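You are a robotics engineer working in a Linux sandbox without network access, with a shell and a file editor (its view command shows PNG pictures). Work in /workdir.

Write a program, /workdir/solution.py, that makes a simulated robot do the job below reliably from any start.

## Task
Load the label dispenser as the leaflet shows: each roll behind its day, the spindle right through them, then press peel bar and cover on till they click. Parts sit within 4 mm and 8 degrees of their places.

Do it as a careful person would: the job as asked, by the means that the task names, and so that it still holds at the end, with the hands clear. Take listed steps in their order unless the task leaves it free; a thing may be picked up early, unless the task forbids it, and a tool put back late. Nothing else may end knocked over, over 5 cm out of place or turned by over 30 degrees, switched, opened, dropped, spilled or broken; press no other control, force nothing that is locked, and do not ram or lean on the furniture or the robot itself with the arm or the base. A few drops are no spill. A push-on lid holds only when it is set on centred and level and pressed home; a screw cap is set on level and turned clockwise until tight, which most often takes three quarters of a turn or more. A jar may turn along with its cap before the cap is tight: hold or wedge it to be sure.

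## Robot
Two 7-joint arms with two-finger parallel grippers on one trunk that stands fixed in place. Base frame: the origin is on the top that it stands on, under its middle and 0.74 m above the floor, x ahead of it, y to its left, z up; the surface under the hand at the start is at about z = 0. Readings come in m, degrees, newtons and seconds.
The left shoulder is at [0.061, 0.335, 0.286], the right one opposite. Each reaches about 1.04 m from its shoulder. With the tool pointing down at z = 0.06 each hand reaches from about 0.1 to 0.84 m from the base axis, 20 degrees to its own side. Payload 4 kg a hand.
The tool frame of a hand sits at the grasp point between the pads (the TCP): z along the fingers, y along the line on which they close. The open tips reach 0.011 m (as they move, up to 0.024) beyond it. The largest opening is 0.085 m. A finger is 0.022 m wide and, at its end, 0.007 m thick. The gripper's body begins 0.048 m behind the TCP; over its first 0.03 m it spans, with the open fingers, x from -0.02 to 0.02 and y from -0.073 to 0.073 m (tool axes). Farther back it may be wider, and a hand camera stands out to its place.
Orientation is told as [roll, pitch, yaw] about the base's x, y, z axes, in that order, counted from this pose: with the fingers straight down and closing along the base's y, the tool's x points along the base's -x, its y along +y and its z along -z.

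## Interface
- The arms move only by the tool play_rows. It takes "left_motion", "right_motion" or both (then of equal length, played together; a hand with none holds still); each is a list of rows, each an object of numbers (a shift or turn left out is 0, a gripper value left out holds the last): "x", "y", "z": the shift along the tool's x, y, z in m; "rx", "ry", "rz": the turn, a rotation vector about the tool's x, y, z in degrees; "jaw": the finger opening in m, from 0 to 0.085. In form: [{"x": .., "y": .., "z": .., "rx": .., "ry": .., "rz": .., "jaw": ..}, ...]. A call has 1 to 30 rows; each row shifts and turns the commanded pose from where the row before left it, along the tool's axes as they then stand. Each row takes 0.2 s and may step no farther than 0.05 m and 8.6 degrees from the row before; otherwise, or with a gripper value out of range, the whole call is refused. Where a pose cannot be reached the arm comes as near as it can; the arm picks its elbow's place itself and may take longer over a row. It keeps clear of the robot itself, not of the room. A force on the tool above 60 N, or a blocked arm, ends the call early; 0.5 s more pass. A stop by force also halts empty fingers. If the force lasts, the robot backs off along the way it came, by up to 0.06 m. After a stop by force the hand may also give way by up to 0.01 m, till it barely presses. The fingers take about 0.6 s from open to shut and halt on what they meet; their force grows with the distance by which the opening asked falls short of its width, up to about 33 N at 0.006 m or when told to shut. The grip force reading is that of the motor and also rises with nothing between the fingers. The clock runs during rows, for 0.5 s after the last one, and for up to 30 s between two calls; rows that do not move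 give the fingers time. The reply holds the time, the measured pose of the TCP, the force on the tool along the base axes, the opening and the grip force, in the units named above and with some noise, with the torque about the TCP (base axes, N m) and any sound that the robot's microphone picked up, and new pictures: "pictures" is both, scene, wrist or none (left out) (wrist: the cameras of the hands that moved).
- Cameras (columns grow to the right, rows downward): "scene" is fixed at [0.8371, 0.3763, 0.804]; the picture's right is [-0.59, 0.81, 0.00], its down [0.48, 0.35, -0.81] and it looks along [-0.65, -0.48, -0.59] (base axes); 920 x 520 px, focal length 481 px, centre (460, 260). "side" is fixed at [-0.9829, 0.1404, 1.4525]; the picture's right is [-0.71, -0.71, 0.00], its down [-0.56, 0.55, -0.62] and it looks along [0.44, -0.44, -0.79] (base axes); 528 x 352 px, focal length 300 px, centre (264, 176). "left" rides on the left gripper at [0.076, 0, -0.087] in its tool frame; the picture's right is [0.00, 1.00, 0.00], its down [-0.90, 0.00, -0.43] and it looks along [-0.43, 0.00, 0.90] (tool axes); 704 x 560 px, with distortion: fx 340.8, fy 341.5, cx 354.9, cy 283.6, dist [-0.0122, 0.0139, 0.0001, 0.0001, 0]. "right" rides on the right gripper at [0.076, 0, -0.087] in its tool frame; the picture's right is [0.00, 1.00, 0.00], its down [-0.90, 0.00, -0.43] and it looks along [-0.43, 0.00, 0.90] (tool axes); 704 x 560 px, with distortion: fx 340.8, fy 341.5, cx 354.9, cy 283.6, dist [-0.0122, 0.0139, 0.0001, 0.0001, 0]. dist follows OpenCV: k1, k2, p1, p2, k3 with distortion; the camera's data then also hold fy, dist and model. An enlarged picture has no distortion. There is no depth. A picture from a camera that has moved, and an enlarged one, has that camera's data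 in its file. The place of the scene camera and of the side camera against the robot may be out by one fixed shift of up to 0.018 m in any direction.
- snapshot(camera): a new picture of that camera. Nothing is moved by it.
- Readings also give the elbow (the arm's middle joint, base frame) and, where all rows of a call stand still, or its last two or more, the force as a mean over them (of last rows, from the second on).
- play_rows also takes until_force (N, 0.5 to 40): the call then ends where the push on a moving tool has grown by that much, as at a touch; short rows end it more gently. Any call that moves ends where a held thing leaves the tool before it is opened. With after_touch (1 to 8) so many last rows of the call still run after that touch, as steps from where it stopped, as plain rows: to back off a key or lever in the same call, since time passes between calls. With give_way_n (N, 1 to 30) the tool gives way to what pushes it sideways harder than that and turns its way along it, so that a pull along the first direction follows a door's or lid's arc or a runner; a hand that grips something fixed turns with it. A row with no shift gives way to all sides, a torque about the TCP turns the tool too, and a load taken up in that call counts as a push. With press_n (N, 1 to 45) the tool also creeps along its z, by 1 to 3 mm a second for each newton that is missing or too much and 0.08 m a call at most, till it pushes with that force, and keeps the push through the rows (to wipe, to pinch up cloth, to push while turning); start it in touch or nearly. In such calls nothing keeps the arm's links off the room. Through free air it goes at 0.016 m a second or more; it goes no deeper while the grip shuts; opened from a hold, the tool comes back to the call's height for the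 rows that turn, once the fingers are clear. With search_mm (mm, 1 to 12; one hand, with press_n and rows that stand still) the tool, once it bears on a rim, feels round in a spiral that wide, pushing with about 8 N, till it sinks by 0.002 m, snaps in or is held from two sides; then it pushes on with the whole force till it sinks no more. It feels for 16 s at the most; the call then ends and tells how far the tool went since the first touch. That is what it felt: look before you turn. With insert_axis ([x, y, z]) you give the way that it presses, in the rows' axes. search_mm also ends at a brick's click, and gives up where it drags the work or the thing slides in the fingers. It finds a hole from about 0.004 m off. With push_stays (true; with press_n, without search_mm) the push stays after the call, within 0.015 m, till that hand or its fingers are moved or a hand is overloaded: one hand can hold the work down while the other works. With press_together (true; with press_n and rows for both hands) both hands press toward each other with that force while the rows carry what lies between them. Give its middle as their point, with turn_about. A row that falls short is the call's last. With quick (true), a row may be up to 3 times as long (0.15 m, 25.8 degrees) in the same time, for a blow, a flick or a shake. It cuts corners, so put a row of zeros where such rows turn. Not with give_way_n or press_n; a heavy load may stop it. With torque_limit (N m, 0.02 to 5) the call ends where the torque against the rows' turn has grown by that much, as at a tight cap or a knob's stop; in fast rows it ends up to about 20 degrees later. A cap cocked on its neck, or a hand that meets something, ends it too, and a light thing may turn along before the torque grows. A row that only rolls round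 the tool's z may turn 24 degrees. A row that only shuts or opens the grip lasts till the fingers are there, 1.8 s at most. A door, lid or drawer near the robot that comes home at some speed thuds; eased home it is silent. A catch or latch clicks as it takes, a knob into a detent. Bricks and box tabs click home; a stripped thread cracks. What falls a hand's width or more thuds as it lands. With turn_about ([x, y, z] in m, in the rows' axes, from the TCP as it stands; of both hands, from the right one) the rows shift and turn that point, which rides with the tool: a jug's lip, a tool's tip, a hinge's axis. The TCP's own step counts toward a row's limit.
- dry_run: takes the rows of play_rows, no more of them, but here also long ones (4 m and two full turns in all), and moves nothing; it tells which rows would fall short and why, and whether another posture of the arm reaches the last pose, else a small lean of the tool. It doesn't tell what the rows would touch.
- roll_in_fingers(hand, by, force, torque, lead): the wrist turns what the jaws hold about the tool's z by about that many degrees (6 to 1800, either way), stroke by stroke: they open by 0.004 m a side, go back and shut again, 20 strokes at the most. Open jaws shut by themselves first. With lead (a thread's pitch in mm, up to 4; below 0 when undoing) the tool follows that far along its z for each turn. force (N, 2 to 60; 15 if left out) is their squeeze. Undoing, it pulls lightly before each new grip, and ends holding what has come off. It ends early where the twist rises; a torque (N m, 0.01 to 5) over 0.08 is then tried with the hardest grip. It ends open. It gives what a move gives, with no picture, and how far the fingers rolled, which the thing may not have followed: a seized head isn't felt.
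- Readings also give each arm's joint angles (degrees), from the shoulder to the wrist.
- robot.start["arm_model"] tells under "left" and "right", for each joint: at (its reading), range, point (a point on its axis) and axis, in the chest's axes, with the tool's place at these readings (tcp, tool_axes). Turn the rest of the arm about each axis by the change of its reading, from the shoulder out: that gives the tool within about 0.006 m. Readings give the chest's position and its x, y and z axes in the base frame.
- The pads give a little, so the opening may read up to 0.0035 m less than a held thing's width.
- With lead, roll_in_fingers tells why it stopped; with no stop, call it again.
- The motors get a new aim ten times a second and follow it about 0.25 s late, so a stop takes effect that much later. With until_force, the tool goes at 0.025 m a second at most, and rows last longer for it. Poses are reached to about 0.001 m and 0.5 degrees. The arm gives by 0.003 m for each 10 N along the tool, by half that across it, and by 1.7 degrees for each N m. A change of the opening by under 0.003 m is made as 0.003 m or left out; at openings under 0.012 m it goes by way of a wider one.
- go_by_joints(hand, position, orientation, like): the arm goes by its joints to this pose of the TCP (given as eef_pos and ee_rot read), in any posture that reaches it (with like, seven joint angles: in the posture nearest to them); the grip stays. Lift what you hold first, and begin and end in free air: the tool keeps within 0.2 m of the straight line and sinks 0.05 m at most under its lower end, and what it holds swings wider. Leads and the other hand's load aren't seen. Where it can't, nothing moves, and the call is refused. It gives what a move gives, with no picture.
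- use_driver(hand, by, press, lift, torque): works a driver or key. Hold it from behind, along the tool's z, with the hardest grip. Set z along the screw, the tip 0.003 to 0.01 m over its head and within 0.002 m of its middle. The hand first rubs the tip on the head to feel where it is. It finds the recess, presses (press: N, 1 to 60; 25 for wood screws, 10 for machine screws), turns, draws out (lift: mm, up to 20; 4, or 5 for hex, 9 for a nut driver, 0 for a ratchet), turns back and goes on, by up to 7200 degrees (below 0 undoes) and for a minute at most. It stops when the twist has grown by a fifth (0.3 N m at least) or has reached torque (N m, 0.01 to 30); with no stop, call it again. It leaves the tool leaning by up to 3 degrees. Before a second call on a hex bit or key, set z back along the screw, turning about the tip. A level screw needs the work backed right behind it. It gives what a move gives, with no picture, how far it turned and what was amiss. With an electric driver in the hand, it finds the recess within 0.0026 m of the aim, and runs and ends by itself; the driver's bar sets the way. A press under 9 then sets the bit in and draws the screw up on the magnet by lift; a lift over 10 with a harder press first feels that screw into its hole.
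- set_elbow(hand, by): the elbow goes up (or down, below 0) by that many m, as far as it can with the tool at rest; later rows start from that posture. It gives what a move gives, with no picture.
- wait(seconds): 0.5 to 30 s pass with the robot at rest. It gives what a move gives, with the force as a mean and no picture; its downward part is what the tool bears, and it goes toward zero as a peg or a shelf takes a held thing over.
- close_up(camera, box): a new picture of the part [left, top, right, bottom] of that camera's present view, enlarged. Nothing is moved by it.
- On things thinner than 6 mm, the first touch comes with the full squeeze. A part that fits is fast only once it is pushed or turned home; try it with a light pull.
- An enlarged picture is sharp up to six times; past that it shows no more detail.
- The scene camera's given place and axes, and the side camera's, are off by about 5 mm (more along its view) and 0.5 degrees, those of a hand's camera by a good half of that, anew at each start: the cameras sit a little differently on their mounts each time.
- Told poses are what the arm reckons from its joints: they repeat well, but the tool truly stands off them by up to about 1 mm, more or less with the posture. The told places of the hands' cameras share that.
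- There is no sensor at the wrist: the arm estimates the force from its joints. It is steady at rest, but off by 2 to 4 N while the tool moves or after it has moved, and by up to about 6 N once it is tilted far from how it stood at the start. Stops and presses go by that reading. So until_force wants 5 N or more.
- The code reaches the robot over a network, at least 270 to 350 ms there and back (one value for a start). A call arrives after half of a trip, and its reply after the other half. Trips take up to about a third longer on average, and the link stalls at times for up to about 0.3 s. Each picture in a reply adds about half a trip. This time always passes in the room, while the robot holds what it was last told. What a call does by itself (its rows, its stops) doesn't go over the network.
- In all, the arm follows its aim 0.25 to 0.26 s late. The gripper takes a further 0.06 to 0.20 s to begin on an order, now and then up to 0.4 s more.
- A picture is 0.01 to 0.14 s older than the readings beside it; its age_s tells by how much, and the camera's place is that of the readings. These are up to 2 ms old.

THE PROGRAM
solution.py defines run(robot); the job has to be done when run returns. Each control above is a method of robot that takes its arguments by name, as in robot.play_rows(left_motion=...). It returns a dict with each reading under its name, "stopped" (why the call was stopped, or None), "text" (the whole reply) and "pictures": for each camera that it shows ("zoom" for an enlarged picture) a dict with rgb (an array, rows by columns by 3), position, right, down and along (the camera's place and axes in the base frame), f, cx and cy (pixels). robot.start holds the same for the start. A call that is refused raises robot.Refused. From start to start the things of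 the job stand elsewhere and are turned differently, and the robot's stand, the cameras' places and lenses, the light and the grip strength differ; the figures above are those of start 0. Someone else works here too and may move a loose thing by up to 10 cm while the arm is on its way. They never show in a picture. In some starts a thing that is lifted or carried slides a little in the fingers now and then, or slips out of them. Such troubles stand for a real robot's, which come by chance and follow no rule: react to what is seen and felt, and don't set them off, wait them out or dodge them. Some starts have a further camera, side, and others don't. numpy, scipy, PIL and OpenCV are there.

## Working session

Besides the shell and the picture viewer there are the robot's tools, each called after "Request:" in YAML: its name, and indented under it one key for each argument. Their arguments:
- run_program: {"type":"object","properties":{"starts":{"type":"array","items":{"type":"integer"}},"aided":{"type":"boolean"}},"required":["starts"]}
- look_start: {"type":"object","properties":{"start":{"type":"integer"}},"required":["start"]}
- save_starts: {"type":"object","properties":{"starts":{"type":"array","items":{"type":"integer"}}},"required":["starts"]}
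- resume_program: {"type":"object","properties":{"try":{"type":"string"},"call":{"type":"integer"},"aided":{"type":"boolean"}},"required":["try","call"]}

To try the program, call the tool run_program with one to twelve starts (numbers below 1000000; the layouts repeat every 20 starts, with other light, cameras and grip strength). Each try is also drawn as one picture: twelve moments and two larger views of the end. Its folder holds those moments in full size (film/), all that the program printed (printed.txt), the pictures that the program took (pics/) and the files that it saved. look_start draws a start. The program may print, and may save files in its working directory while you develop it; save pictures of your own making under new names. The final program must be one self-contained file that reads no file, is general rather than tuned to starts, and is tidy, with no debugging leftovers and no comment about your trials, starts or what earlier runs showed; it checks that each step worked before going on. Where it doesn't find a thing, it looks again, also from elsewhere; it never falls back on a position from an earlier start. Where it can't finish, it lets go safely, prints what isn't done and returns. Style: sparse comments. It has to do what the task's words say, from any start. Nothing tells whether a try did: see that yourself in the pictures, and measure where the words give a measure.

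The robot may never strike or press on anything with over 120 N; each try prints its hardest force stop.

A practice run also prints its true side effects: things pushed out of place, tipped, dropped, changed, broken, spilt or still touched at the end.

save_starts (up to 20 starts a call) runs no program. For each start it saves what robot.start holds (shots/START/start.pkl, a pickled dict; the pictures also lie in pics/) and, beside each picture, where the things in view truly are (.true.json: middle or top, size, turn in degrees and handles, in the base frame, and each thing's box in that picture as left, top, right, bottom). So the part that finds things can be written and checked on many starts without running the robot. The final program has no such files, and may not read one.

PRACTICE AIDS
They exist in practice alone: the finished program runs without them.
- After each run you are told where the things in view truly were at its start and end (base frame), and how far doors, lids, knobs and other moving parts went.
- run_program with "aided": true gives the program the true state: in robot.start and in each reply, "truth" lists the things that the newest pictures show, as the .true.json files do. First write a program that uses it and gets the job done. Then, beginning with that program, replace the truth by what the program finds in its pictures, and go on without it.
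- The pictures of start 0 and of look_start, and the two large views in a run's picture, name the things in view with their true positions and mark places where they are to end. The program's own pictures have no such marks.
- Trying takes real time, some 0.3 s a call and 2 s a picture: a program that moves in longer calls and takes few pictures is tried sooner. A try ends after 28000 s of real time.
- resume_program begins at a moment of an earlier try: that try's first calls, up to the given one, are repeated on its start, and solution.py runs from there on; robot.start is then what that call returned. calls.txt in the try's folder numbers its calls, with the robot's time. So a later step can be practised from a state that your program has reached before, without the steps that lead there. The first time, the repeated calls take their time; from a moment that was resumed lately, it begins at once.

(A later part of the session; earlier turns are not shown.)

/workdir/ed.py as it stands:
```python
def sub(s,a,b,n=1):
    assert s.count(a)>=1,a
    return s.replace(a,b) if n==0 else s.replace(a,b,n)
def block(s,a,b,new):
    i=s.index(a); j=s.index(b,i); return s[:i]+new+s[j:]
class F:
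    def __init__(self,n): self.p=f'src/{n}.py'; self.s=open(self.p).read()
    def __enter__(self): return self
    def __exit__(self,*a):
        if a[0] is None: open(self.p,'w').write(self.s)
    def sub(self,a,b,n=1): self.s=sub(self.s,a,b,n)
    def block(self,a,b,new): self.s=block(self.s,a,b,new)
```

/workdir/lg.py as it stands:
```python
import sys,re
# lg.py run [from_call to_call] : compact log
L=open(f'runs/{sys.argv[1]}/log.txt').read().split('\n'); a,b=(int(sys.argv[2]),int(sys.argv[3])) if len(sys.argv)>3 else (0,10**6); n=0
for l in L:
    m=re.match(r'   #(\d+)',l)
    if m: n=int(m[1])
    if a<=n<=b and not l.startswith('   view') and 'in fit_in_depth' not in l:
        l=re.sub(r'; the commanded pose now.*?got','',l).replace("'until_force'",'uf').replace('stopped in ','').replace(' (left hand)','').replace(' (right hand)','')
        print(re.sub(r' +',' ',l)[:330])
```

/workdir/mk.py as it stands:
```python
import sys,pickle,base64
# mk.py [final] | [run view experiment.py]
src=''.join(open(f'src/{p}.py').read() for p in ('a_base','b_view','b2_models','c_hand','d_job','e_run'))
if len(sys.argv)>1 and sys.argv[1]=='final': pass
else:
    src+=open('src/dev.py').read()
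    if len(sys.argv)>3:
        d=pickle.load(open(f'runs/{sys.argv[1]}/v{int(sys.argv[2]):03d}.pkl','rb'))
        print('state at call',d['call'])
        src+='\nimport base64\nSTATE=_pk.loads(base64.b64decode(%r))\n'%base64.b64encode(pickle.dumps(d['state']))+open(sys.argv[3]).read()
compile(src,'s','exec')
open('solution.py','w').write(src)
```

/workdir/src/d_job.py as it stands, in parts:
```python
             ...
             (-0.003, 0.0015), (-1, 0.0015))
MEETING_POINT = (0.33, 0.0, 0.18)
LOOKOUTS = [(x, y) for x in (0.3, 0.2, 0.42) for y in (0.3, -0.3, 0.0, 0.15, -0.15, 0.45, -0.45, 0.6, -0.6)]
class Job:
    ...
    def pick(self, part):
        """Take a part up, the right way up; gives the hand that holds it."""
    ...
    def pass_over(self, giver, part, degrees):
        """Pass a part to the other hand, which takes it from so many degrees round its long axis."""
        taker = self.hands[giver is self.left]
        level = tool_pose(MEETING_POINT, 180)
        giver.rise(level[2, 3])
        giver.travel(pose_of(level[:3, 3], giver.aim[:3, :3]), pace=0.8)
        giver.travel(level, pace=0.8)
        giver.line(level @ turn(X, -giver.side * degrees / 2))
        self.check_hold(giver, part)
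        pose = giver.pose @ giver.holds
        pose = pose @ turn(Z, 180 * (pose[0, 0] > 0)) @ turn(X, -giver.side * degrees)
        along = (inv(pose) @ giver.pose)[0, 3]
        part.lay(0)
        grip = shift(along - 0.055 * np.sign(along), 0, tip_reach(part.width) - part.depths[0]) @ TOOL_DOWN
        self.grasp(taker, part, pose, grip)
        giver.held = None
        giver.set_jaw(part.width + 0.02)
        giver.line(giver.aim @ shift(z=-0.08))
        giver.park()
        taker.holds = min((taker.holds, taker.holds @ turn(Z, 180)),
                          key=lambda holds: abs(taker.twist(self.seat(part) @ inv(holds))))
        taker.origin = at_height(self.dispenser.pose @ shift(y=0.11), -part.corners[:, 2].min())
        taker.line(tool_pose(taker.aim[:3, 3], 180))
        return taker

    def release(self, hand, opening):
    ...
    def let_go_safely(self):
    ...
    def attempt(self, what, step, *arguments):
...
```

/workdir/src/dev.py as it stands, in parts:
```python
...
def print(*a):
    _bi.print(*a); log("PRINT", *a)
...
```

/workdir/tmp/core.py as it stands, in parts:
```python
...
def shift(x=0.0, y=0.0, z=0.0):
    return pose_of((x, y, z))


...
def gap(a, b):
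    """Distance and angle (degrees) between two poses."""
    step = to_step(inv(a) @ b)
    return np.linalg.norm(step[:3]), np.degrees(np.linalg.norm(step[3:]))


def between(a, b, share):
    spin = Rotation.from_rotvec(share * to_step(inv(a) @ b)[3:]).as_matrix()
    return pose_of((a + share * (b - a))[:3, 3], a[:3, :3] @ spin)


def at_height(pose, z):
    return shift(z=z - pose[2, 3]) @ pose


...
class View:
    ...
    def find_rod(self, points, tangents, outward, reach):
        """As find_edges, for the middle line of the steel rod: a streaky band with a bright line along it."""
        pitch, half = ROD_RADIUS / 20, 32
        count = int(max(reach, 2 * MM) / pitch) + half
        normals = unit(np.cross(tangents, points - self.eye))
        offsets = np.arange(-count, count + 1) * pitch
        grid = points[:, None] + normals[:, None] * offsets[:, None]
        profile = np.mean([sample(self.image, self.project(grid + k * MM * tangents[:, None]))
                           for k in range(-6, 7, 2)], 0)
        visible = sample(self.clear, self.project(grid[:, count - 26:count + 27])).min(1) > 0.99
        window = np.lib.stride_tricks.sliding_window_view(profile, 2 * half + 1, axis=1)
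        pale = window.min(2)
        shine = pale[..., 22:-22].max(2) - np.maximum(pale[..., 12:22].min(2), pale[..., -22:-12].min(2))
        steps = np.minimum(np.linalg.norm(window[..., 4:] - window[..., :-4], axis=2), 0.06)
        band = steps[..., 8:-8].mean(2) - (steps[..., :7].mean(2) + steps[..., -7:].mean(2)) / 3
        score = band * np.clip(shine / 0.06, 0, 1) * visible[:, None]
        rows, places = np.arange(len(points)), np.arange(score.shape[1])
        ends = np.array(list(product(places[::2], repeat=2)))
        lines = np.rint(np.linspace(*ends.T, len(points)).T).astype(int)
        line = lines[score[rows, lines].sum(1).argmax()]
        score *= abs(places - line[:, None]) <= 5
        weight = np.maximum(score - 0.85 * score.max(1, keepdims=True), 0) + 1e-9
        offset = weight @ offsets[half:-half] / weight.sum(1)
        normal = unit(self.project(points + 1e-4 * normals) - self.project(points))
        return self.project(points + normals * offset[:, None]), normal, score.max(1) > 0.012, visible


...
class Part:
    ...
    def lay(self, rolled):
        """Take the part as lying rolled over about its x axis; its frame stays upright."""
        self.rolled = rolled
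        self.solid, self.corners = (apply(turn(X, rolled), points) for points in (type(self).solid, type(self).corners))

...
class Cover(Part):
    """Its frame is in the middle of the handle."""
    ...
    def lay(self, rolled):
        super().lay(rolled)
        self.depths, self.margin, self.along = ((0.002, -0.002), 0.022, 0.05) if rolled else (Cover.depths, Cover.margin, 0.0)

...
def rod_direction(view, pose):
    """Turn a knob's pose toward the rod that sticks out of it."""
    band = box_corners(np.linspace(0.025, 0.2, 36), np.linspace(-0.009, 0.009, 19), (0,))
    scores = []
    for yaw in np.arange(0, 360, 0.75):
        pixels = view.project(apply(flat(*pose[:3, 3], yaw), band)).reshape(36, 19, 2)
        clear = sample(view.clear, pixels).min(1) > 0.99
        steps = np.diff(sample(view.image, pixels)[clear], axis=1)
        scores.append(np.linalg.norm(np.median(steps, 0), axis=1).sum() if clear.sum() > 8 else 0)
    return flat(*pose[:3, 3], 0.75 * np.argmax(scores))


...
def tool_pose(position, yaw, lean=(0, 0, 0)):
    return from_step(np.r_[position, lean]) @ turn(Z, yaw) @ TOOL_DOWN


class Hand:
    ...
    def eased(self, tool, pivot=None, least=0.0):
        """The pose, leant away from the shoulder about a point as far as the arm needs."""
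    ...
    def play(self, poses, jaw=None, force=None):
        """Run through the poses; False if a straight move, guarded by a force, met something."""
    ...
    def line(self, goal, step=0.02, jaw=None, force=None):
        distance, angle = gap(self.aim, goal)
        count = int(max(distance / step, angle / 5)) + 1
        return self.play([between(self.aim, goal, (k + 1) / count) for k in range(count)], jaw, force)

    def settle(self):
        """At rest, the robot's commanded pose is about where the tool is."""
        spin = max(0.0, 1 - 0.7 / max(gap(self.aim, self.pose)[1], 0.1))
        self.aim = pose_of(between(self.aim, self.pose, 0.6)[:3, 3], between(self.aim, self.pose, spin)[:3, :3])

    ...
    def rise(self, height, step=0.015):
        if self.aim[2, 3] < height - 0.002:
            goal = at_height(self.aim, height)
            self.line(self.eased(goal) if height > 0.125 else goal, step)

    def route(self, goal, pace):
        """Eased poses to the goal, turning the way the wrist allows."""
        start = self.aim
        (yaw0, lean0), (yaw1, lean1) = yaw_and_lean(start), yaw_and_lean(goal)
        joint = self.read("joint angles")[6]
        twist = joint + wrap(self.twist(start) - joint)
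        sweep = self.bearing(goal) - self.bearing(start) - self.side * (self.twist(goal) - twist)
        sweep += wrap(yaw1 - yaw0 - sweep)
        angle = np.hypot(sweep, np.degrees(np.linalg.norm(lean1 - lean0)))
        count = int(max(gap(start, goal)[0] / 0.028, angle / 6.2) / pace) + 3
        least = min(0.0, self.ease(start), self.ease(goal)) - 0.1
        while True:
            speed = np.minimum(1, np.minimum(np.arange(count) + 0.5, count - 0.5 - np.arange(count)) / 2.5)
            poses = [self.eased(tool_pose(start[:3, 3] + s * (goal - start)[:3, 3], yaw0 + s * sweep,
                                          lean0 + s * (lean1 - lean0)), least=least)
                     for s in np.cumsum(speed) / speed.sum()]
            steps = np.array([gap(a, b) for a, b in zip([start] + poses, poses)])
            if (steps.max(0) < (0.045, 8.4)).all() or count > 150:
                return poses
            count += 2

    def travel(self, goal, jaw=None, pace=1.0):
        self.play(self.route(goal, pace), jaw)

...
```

```bash
cd /workdir && python3 lg.py 028_start9 | cut -c1-200 | grep -v "^ *File\|^ *~" | head -150
```

```text
 #3 t=534 l [366.7 55.2 140.4] [-0.4, -0.2, 90.0] F[0.7, 0.6, 0.7] w13.6 j41 25 -1 107 1 46 46 
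 #4 t=538 l [450. 450.3 278.9] [0.0, 0.0, 89.9] F[0.6, 0.4, -0.3] w85.1 j-7 15 13 94 -3 70 111 heard: thud
 #5 t=543 r [4.434e+02 3.000e-01 1.663e+02] [-30.4, 22.1, -102.5] F[3.7, -0.1, -1.0] w85.1 j9 45 -20 79 -21 70 67 
fit peel bar in inspect v[1]: [366. 30. 20.] yaw 90.00 tilt 0.00 q=0.00 moved [0. 0. 0. 0. 0. 0.]
 #7 t=546 r [376.6 14.7 188.9] [0.2, 25.3, -89.9] F[2.3, 0.6, -0.9] w85.1 j15 22 -23 111 -20 34 68 
fit peel bar in inspect v[1, 2]: [367.7 37. 4.5] yaw -89.93 tilt -0.20 rolled 0 q=0.58
fit peel bar in inspect v[1, 2]: [367.1 37.1 4.1] yaw -89.97 tilt -0.08 rolled 90 q=0.94
 #9 t=552 r [367.6 66.9 99.9] [0.0, 0.1, -90.0] F[3.8, 1.3, 1.1] w22.0 j49 38 -4 91 3 49 35 
 #10 t=554 r [367.6 66.5 63.5] [0.1, -0.2, -90.1] {uf: 7} F[1.3, 0.9, 0.6] w22.0 j49 42 -3 93 4 44 34 
fit peel bar in grasp v[3]: [366.8 38.1 4.7] yaw -89.95 tilt 0.03 q=0.98 moved [-1. -0.3 0.6 0. -0. 0. ]
 #12 t=557 r [366.9 67.9 23.9] [0.1, -0.1, -90.1] {uf: 7} F[1.1, -0.5, 0.9] w22.0 j49 46 -3 94 4 39 34 
fit peel bar in grasp v[4]: [366.8 37.8 4.8] yaw -89.95 tilt 0.03 q=1.00 moved [0.2 0. 0.1 0. 0. 0. ]
 #14 t=559 r [366.7 67.6 24.1] [0.0, -0.2, -90.1] F[0.4, -1.0, 0.8] w14.0 j49 46 -3 94 4 39 34 
 #15 t=560 r [367.2 68.2 35.9] [0.1, -0.1, -90.1] F[2.0, 0.1, -0.2] w14.0 j49 45 -3 94 4 40 34 
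 #16 t=562 r [367.2 67.9 95.3] [0.1, -0.1, -90.1] F[2.0, 0.5, 0.1] w14.0 j50 39 -3 91 3 48 35 
 #17 t=564 r [366.5 68.2 180.7] [0.1, -0.1, -90.1] F[1.4, -0.6, -1.1] w14.0 j49 32 -4 85 2 61 35 
 #18 t=566 r [330.3 0.5 180.4] [0.1, -0.1, -90.1] F[2.2, 1.3, -2.0] w14.0 j46 24 -5 101 2 54 36 
 #19 t=571 r [329.7 0.5 180. ] [0.3, -0.1, -179.9] F[2.4, -1.0, -2.1] w14.0 j62 24 16 101 -8 55 -42 
 #20 t=574 r [329.5 0.6 180.6] [-44.8, -0.1, 179.7] F[1.7, -0.5, -3.5] w14.0 j1 23 -26 131 -79 30 47 
fit peel bar in check_hold v[5]: [299. 13.3 166.2] yaw 179.91 tilt -0.19 slid [0.5 0.3 0.4 0. 0. 0.1]
 #22 t=579 l [274.4 76. 228.7] [26.2, -15.3, -177.8] F[0.2, 0.3, 0.8] w22.0 j23 9 2 121 -36 57 -5 
 #23 t=581 l [275.1 52.5 204.1] [44.8, 0.3, 179.6] {uf: 7} F[-0.5, 1.4, -0.9] w22.0 j8 10 -7 141 -75 43 49 
fit peel bar in grasp v[6]: [299.3 12.8 167.1] yaw 179.78 tilt -0.24 q=0.94 moved [-0.3 0.6 -0.7 -0. 0. -0.1]
 #25 t=584 l [274.9 22. 175.8] [44.9, 0.2, 179.6] {uf: 7} F[2.4, -0.9, 0.8] w22.0 j13 17 -10 142 -89 37 59 
fit peel bar in grasp v[7]: [299.3 12.5 166.5] yaw 179.72 tilt -0.28 q=0.89 moved [-0. -0.2 -0.7 0. -0. -0.1]
 #27 t=586 l [274.9 22.2 175.6] [45.3, 0.2, 179.6] F[1.2, -1.2, 1.0] w11.9 j13 17 -10 142 -90 37 61 
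 #28 t=588 r [329.3 0.6 180.4] [-44.7, -0.1, 179.8] F[1.9, -0.6, -2.7] w31.5 j1 23 -26 131 -79 30 46 
 #29 t=589 r [329.3 -56.8 236.3] [-44.7, 0.0, 179.6] F[2.8, -0.4, -1.9] w31.5 j-6 11 -20 130 -61 46 33 
 #30 t=594 r [ 449.2 -449.5 281.5] [-0.2, -0.2, -90.3] F[2.3, 0.5, 1.4] w85.1 j-24 15 -9 93 3 71 104 
 #31 t=597 l [275.4 22. 176.2] [0.1, 0.4, -180.0] F[-0.1, 1.4, -1.9] w11.9 j71 18 21 111 -8 50 -46 
 #32 t=602 l [226.4 21.9 175.9] [-0.5, 0.0, 89.8] F[-1.4, 2.1, 0.0] w11.9 j61 15 -1 115 0 48 27 
 #33 t=604 l [226.1 54.8 176.3] [-0.5, 0.0, 89.9] F[1.8, 1.6, 1.1] w11.9 j58 12 0 120 0 47 30 
 #34 t=609 l [226.4 54.5 66.3] [-0.5, 0.0, 89.8] {uf: 7} F[1.8, 0.7, 1.0] w11.9 j59 26 0 128 0 24 31 
fit peel bar in check_hold v[8]: [227.6 29. 53.5] yaw -90.27 tilt 0.20 slid [ 0.1 0.4 0.6 -0. -0. -0.1]
fit dispenser in check_dispenser v[8]: [257.2 29.4 8.1] yaw -90.09 tilt 0.00 q=0.97 moved [ 1.2 1.4 0. 0. 0. -0.1]
 #36 t=611 l [227.8 51.6 61.2] [-0.5, 2.7, 89.9] F[-1.7, 1.4, 1.6] w11.9 j56 27 -1 130 -1 20 33 
 #37 t=613 l [227.4 52.1 45.3] [-0.6, 3.0, 89.9] {uf: 7} F[0.5, 0.3, -0.2] w11.9 j56 29 -1 131 -1 16 33 
 #38 t=614 l [227.4 55. 45.2] [-0.6, 3.3, 90.1] F[0.1, -3.9, 0.2] w11.9 j55 29 -2 132 -1 15 33 
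 #39 t=615 l [227.5 55.9 45.2] [-0.2, -0.2, 90.1] F[0.6, -0.1, -0.7] w11.9 j59 30 0 129 0 20 31 
 #40 t=617 l [227.4 55.4 40. ] [-0.3, -0.6, 89.9] {uf: 8} F[0.4, -0.6, 1.8] w11.9 j59 31 1 129 0 19 31 row 3: TOUCH
 #41 t=618 l [227.3 55.8 40.2] [-0.3, -0.4, 89.9] {uf: 8} F[0.5, 0.6, 2.2] w11.9 j59 31 0 129 0 19 31 row 2: TOUCH
 #42 t=621 l [227.3 55.8 39.8] [-0.4, 0.0, 89.9] {uf: 30} F[0.6, -0.5, 1.7] w11.9 j59 31 0 129 0 19 31 row 10: TOUCH
 #43 t=622 l [227.3 55.8 39.8] [-0.4, 0.0, 89.9] F[0.8, -0.5, 1.7] w11.9 j59 31 0 129 0 19 31 
 #44 t=624 l [227.3 55.9 45.3] [-0.4, 0.0, 89.9] {uf: 6} F[0.3, 1.5, 0.4] w11.9 j59 30 0 129 0 20 31 
 #45 t=629 l [227.5 55.8 33.6] [-0.5, 0.4, 89.8] {uf: 40} F[-0.7, 1.0, 0.2] w11.5 j58 32 0 130 0 17 31 row 18: TOUCH
 #46 t=630 l [227.5 55.4 34. ] [-0.5, 0.0, 89.8] F[-0.4, 0.9, 0.2] w11.5 j59 32 0 130 0 17 30 
 #47 t=632 l [227.6 55.7 40.6] [-0.5, -0.1, 89.8] {uf: 6} F[0.0, 0.8, -1.4] w11.5 j59 30 0 129 0 19 30 
 #48 t=634 l [227.5 55.7 40.5] [-0.5, -0.1, 89.8] F[-0.1, 0.7, -1.4] w18.5 j59 31 0 129 0 19 30 
 #49 t=635 l [227.3 56.2 52. ] [-0.5, -0.1, 89.8] F[1.5, 2.3, 0.6] w18.5 j59 29 0 129 0 21 30 
 #50 t=637 l [227.4 56. 115.4] [-0.5, -0.1, 89.8] F[0.8, 1.1, 0.7] w18.5 j58 19 0 125 1 34 30 
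 #51 t=638 l [227.7 30.2 125.6] [0.0, -0.1, 89.8] F[0.4, 0.9, 0.9] w0.0 j59 20 0 120 0 38 29 
 #52 t=642 l [228.2 29.5 63.1] [0.0, -0.1, 89.9] {uf: 7} F[0.9, 1.8, 1.8] w0.0 j59 29 -1 124 1 26 28 
 #53 t=646 l [228.4 29.3 58.5] [0.0, -0.1, 89.9] {uf: 40} F[0.7, 0.8, 4.2] w0.0 j59 29 -1 124 1 25 28 row 16: TOUCH
 #54 t=647 l [228.2 29.4 61.9] [0.0, 0.0, 89.9] F[0.8, -0.1, 0.5] w0.0 j59 29 -1 124 1 26 28 
 #55 t=648 l [228.3 29.9 129.9] [-0.1, 0.2, 89.9] F[0.6, 0.3, -1.0] w0.0 j58 19 -2 120 1 39 28 
PRINT bar: it does not click
 #56 t=650 l [228.3 30.3 140.2] [-0.1, 0.1, 89.9] F[0.3, 1.2, 0.0] w0.0 j58 18 -2 119 1 41 28 
 #57 t=651 l [246.5 33.5 163.7] [2.1, 16.7, 90.5] F[0.8, -0.5, -0.1] w84.7 j37 11 -10 127 -20 31 59 
fit dispenser in see_dispenser v[9]: [257.3 29.3 7.8] yaw -90.11 tilt 0.00 q=0.87 moved [ 0.1 0.1 -0.2 0. 0. -0. ]
 #59 t=657 l [450.1 450.5 279. ] [-0.3, 0.2, 90.0] F[0.4, 2.6, 0.1] w84.7 j-7 15 13 94 -3 70 111 
 #60 t=662 r [305.4 0.7 170.8] [-30.8, 22.0, -103.1] F[2.3, -0.6, -0.5] w85.1 j8 33 -28 106 -26 54 67 
fit peel bar in inspect v[10]: [227.8 35.1 25.7] yaw -89.15 tilt -0.57 q=0.88 moved [-5.6 0.1 2.6 -0. 0.6 0.9]
 #62 t=664 r [236.2 23.2 194.2] [-3.0, 19.3, -91.6] F[2.9, -0.8, 0.5] w85.1 j31 13 -25 120 -13 33 43 
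fit peel bar in inspect v[10, 11]: [227.2 33.9 24.7] yaw -90.16 tilt -2.31 rolled 0 q=0.89
fit peel bar in inspect v[10, 11]: [228.2 33.6 26.3] yaw -90.15 tilt -2.29 rolled 90 q=0.71
 #64 t=672 r [227.8 59.7 117.5] [-0.2, 2.0, -90.6] F[2.3, 0.5, 0.5] w22.0 j56 29 -13 108 8 41 15 
 #65 t=675 r [226.5 60.7 82.9] [-0.2, 2.1, -90.5] {uf: 7} F[3.0, -1.1, -0.4] w22.0 j57 33 -12 110 9 35 14 
fit peel bar in grasp v[12]: [227.1 34.6 27.4] yaw -90.16 tilt -2.31 q=0.93 moved [-0.8 -0.1 2.7 -0. 0. -0. ]
 #67 t=678 r [227.1 64. 45.7] [-0.2, 2.1, -90.5] {uf: 7} F[2.4, 0.4, -1.6] w22.0 j58 37 -10 111 11 30 12 
fit peel bar in grasp v[13]: [227.2 34.6 27.2] yaw -90.19 tilt -2.32 q=0.96 moved [ 0. 0.1 -0.2 0. 0. -0. ]
 #69 t=680 r [227.2 64. 45.8] [-0.1, 2.1, -90.5] F[2.4, 0.9, -0.1] w11.9 j58 37 -10 111 11 30 12 
 #70 t=681 r [227.4 64.2 58.3] [-0.1, 2.2, -90.6] F[2.8, -0.8, -1.1] w11.9 j58 36 -11 110 10 32 13 
 #71 t=682 r [227.6 64.6 101.4] [-0.1, 2.2, -90.6] F[1.2, 0.0, -1.8] w11.9 j56 31 -13 108 9 39 14 
 #72 t=684 r [228.3 64.4 100.6] [-0.5, -0.6, -90.6] F[0.9, -0.4, -1.7] w11.9 j57 32 -12 105 9 43 13 
 #73 t=685 r [228.2 59.8 101.3] [-0.4, -0.5, -90.6] F[2.2, -0.2, -1.6] w11.9 j57 32 -12 106 9 42 14 
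 #74 t=687 r [228.4 59.6 70.3] [-0.4, -0.5, -90.6] {uf: 7} F[2.2, -0.3, 0.1] w11.9 j59 35 -10 108 9 37 14 
fit peel bar in check_hold v[14]: [228.2 30.2 53. ] yaw -90.25 tilt 0.23 slid [-0.2 0.4 -0.2 -0. -0. 0. ]
fit dispenser in check_dispenser v[14]: [256.4 30.9 7.9] yaw -90.11 tilt 0.00 q=0.72 moved [-1.6 -0.9 0.2 0. 0. 0. ]
 #76 t=689 r [226.7 58.6 64.7] [-0.2, -3.6, -90.6] F[2.1, 0.6, -1.5] w11.9 j61 37 -9 105 10 41 12 
 #77 t=691 r [226.2 59.5 49.3] [-0.3, -3.6, -90.5] {uf: 7} F[0.1, 0.4, -1.5] w11.9 j61 39 -9 106 10 39 12 
 #78 t=693 r [226.4 63.3 49.1] [-0.4, -3.7, -90.6] F[-2.0, -2.1, -0.2] w11.9 j61 39 -9 105 10 39 12 
 #79 t=694 r [227.2 62. 49.1] [-0.2, -0.5, -90.9] F[1.4, -0.7, -1.7] w11.9 j60 38 -9 108 10 34 12 
 #80 t=695 r [226.4 61.6 41.6] [-0.3, -0.5, -90.6] {uf: 8} F[1.4, -2.1, -0.7] w11.9 j60 38 -9 109 10 33 12 
 #81 t=698 r [226.3 61.1 40.3] [-0.2, -0.5, -90.6] {uf: 30} F[1.2, -0.9, -0.3] w11.9 j60 38 -9 109 10 33 12 heard: snap | row 11: TOUCH
 #82 t=700 r [226.3 61.2 40.2] [-0.2, -0.5, -90.5] F[1.6, -2.8, -0.2] w11.9 j60 38 -9 109 10 33 12 
 #83 t=701 r [227.3 62.4 40.1] [-0.2, -0.5, -90.5] F[2.8, -0.3, -0.6] w17.8 j60 39 -9 109 10 33 12 
 #84 t=702 r [227.1 62.3 52.5] [-0.2, -0.4, -90.5] F[2.2, 0.8, 0.6] w17.8 j59 37 -9 108 10 35 13 
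 #85 t=704 r [227.1 62.5 115. ] [-0.2, -0.5, -90.5] F[1.0, 0.4, -2.2] w17.8 j58 30 -12 105 8 45 14 
 #86 t=704 r [226.9 62.6 119.5] [-0.2, -0.5, -90.5] F[0.8, -0.2, -0.9] w17.8 j58 30 -12 105 8 45 14 
 #87 t=707 r [235.6 15.3 166.5] [-0.1, 20.2, -90.5] F[1.4, 0.5, -1.5] w84.7 j29 14 -28 126 -10 23 42 
fit dispenser in see_dispenser v[15]: [255.9 30.7 7.9] yaw -89.74 tilt 0.00 q=0.90 moved [ 0.2 -0.5 -0.1 0. 0. 0.4]
fit peel bar in sits v[15]: [226.1 29.9 22.3] yaw -90.11 tilt -1.04 q=0.95 moved [ 0.7 -0.3 -0.7 0. 1. -0.4]
 #89 t=711 r [ 405.4 -212. 173.4] [-0.2, -2.7, -90.3] F[2.7, 0.0, 1.3] w84.7 j9 19 -14 111 8 51 60 
fit cover in inspect v[16]: [ 405.7 -260.9 35.1] yaw -87.58 tilt 0.39 q=1.00 moved [-2.2 -0.8 6.5 0. -0.3 0.2]
 #91 t=713 r [ 404. -291.6 185. ] [0.0, 25.2, -90.1] F[3.1, 0.7, -1.3] w84.7 j-38 21 -30 115 -18 51 112 
fit cover in inspect v[16, 17]: [ 405.6 -262. 33.2] yaw -87.56 tilt 1.82 rolled 0 q=0.97
 #93 t=716 r [ 405.2 -262.1 103.9] [-0.2, -0.4, -87.9] F[1.9, 0.5, -0.2] w76.6 j0 25 -14 120 10 36 69 
 #94 t=719 r [ 404.7 -262.2 68.4] [-0.2, -0.4, -87.8] {uf: 7} F[3.5, -0.2, 0.3] w76.6 j1 29 -12 122 13 29 67 
fit cover in grasp v[18]: [ 405.2 -260.9 35.5] yaw -87.58 tilt 0.02 q=0.98 moved [-1.1 -0.4 2.2 0. -0. -0. ]
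 #96 t=721 r [ 404.5 -261.5 31.4] [-0.2, -0.4, -87.8] {uf: 7} F[3.3, 0.5, 0.0] w76.6 j4 35 -9 123 15 22 65 
fit cover in grasp v[19]: [ 405.2 -260.6 35.6] yaw -87.60 tilt 0.05 q=1.00 moved [-0.3 -0. 0.1 -0. -0. -0. ]
 #98 t=724 r [ 404.6 -261.7 31.9] [-0.2, -0.5, -87.9] F[3.7, -0.4, -0.8] w62.6 j4 34 -9 123 15 22 65 
 #99 t=726 r [ 404.7 -260.9 43.1] [-0.1, -0.3, -87.9] F[2.7, -0.6, -3.2] w62.6 j3 33 -10 123 15 24 66 
 #100 t=727 r [ 404.5 -261. 94.9] [-0.1, -0.4, -87.8] F[3.2, -0.3, -2.8] w62.6 j0 26 -14 121 12 34 68 
 #101 t=729 r [ 404.9 -261. 180.5] [-0.2, -0.4, -87.9] F[2.2, -0.8, -2.1] w62.6 j-3 16 -18 114 7 50 73 
 #102 t=733 r [331.4 1.1 179. ] [-0.3, -0.1, -87.8] F[2.6, 0.3, -1.2] w62.6 j34 26 -23 100 12 56 30 
 #103 t=738 r [331.8 1.3 179.3] [0.3, -0.1, 179.8] F[1.9, 0.5, -0.4] w62.6 j50 24 0 100 0 55 -51 
 #104 t=743 r [331.8 1.3 179.1] [-90.0, -0.2, 179.6] F[1.0, -1.6, -5.2] w62.6 j-45 108 -74 134 -27 -3 50 
fit cover in check_hold v[20]: [331.1 -2.4 177.6] yaw 179.31 tilt -0.23 slid [ 1.3 0.1 -1.2 -0. -0. 0.2]
 #106 t=749 l [278.6 89.4 177.3] [59.8, -24.7, -173.9] F[0.4, -1.3, -0.2] w84.7 j-1 34 8 142 -73 68 59 
 #107 t=752 l [277.5 54.4 177.3] [90.2, 0.6, 179.3] {uf: 7} F[2.0, -1.1, 2.2] w84.7 j-50 91 -52 142 -80 21 111 
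fit cover in grasp v[21]: [331.1 -1.4 179.2] yaw 179.24 tilt 0.33 q=0.80 moved [ 0.3 0.2 0.3 -0. -0. 0.5]
 #109 t=755 l [277. 15.1 178.9] [90.2, 0.1, 179.0] {uf: 7} F[1.6, -2.1, 2.1] w84.7 j-40 93 -54 143 -103 24 132 
fit cover in grasp v[22]: [331.5 -1.6 179.1] yaw 179.24 tilt 0.36 q=0.83 moved [-0.4 -0.1 -0.2 0. 0. 0. ]
 #111 t=757 l [277. 15.5 179.1] [90.3, 0.1, 179.1] F[1.7, -1.5, 2.3] w62.6 j-41 93 -54 143 -103 24 132 
 #112 t=759 r [331.5 1.5 179.2] [-89.8, -0.2, 179.7] F[0.9, -2.3, -4.7] w83.3 j-45 108 -74 134 -27 -3 50 
 #113 t=761 r [331. -79.1 179.8] [-89.8, -0.2, 179.6] F[-0.4, -1.7, -2.1] w83.3 j-58 96 -65 134 -28 15 52 
 #114 t=766 r [ 448.5 -449.7 281.5] [-0.1, -0.2, -90.4] F[2.1, -0.6, -0.7] w83.3 j-62 31 -71 92 30 79 76 
 #115 t=767 l [277.1 15.4 179.2] [85.5, -0.2, 179.1] F[1.0, -2.0, 1.6] w62.6 j-41 90 -59 144 -119 20 142 left hand out of reach, approached as far as the arm can: row 2 (row 2: joint 4 at its end (1 i
PRINT turn: the left arm did not get there
 #116 play_rows REFUSED row 3 steps farther than a row can; nothing moved
PRINT turn: row 3 steps farther than a row can; nothing moved
 #116 play_rows REFUSED row 3 steps farther than a row can; nothing moved
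PRINT turn: row 3 steps farther than a row can; nothing moved
 #116 play_rows REFUSED row 3 steps farther than a row can; nothing moved
PRINT turn: row 3 steps farther than a row can; nothing moved
 #116 play_rows REFUSED row 3 steps farther than a row can; nothing moved
PRINT turn: row 3 steps farther than a row can; nothing moved
Traceback (most recent call last):
<run_path>.Failed: turn

cpu 22 s
```

```bash
cd /workdir && cat > tmp/p.py <<'EOF'
from ed import *
with F('d_job') as f:
    f.sub('MEETING_POINT = (0.33, 0.0, 0.18)','MEETING_POINT = (0.41, 0.0, 0.26)')
    f.sub('''        giver.rise(level[2, 3])
''','''        giver.rise(0.18)
''')
    f.sub('''        taker.line(tool_pose(taker.aim[:3, 3], 180))
''','''        taker.line(tool_pose(taker.aim[:3, 3], 180))
        taker.line(shift(-0.06, 0, -0.08) @ taker.aim)
''')
with F('c_hand') as f:
    f.block('        while True:\n            speed','    def travel','''        speed = np.minimum(1, np.minimum(np.arange(count) + 0.5, count - 0.5 - np.arange(count)) / 2.5)
        poses = [self.eased(tool_pose(start[:3, 3] + s * (goal - start)[:3, 3], yaw0 + s * sweep, lean0 + s * (lean1 - lean0)),
                            least=least) for s in np.cumsum(speed) / speed.sum()]
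        return [pose for a, b in zip([start] + poses, poses) for pose in steps(a, b, 0.045, 8.4)]

''')
    f.block('        distance, angle = gap(self.aim, goal)\n        count = int(max(distance / step','    def settle','''        return self.play(steps(self.aim, goal, step, 5), jaw, force)

''')
with F('a_base') as f:
    f.sub('''def at_height(''','''def steps(a, b, metres, degrees):
    count = int(max(np.divide(gap(a, b), (metres, degrees)))) + 1
    return [between(a, b, (k + 1) / count) for k in range(count)]


def at_height(''')
with F('b_view') as f:
    f.sub('steps = np.minimum(np.linalg.norm(window','changes = np.minimum(np.linalg.norm(window')
    f.sub('band = steps[..., 8:-8].mean(2) - (steps[..., :7].mean(2) + steps[..., -7:].mean(2)) / 3','band = changes[..., 8:-8].mean(2) - (changes[..., :7].mean(2) + changes[..., -7:].mean(2)) / 3')
with F('b2_models') as f:
    f.sub('steps = np.diff(','changes = np.diff(')
    f.sub('np.median(steps, 0)','np.median(changes, 0)')
EOF
PYTHONPATH=. python3 tmp/p.py; grep -n "steps" src/[a-e]*.py; grep -n "view 15 " runs/028_start9/log.txt;  cat > x.py <<'EOF'
def experiment(job, robot):
    for h in job.hands: h.aim = h.pose
    bar, cover = job.bar, job.cover
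    def turn_over():
        hand = job.pick(cover)
        cover.lay = lambda r: Cover.lay(cover, 180)
        try:
            hand = job.pass_over(hand, cover, 180)
        finally:
            del cover.lay
        job.let_go_safely()
    try: turn_over()
    except Failed as e: print(e)
    job.attempt("cover", job.press_on, cover)
EOF
python3 mk.py 028_start9 15 x.py
```

```text
src/a_base.py:77:def steps(a, b, metres, degrees):
src/c_hand.py:130:        return self.play(steps(self.aim, goal, step, 5), jaw, force)
src/c_hand.py:163:        return [pose for a, b in zip([start] + poses, poses) for pose in steps(a, b, 0.045, 8.4)]
105:   view 15 (call 88)
state at call 88
```

```bash
cd /workdir && python3 mk.py 020_start9 68 x.py
```

```text
state at call 248
```

Request:
resume_program:
  try: "020_start9"
  call: 248
  aided: true

```text
start 9: the program ran to its end; ended at 788 s after 140 calls; force stops 0; side effects: none; picture: runs/029_start9/film.png
truly, at the start (base frame, m): label dispenser middle [0.262, 0.038, 0.032], turned -102.0 degrees; monday label roll middle [0.237, 0.305, 0.034], turned 7.0 degrees; tuesday label roll middle [0.332, 0.231, 0.034], turned 7.0 degrees; wednesday label roll middle [0.313, 0.398, 0.034], turned 7.0 degrees; thursday label roll middle [0.244, 0.249, 0.034], turned 7.0 degrees; friday label roll middle [0.319, 0.342, 0.034], turned 7.0 degrees; saturday label roll middle [0.231, 0.36, 0.034], turned 7.0 degrees; sunday label roll middle [0.326, 0.287, 0.034], turned 7.0 degrees; roll spindle middle [0.304, -0.269, 0.021], turned -178.0 degrees; peel bar middle [0.338, -0.265, 0.023], turned -88.0 degrees; dispenser cover middle [0.405, -0.263, 0.025], turned -88.0 degrees; label dispenser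 leaflet middle [0.546, 0.143, 0.133], turned -86.0 degrees; parts rest middle [0.363, -0.264, 0.01], turned -88.0 degrees; roll board middle [0.28, 0.31, 0.007], turned -83.0 degrees
truly, at the end (base frame, m): label dispenser middle [0.255, 0.03, 0.032], turned -90.0 degrees; monday label roll middle [0.282, 0.119, 0.035], turned 0.0 degrees; tuesday label roll middle [0.282, 0.089, 0.035], turned 0.0 degrees; wednesday label roll middle [0.282, 0.059, 0.035], turned 180.0 degrees; thursday label roll middle [0.282, 0.029, 0.035], turned 0.0 degrees; friday label roll middle [0.282, -0.001, 0.035], turned 180.0 degrees; saturday label roll middle [0.282, -0.031, 0.035], turned 0.0 degrees; sunday label roll middle [0.282, -0.061, 0.035], turned 180.0 degrees; roll spindle middle [0.282, 0.016, 0.034], turned -180.0 degrees; peel bar middle [0.338, -0.265, 0.023], turned -88.0 degrees; dispenser cover middle [0.282, 0.03, 0.065], turned -90.0 degrees; label dispenser leaflet middle [0.546, 0.143, 0.133], turned -86.0 degrees; roll board middle [0.286, 0.31, 0.007], turned -83.0 degrees; green t-shirt middle [0.392, -0.678, 0.044], its own corners (two of the hem, then the upper outer ends) [[0.297, -0.687, 0.005], [0.402, -0.658, 0.002], [0.311, -0.807, 0.012], [0.322, -0.618, 0.001]], the middle of its top edge [0.503, -0.71, 0.005], 12% lying open; parts rest middle [0.363, -0.264, 0.01], turned -88.0 degrees
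cover: it slipped out of the fingers
cover: it slipped out of the fingers
```

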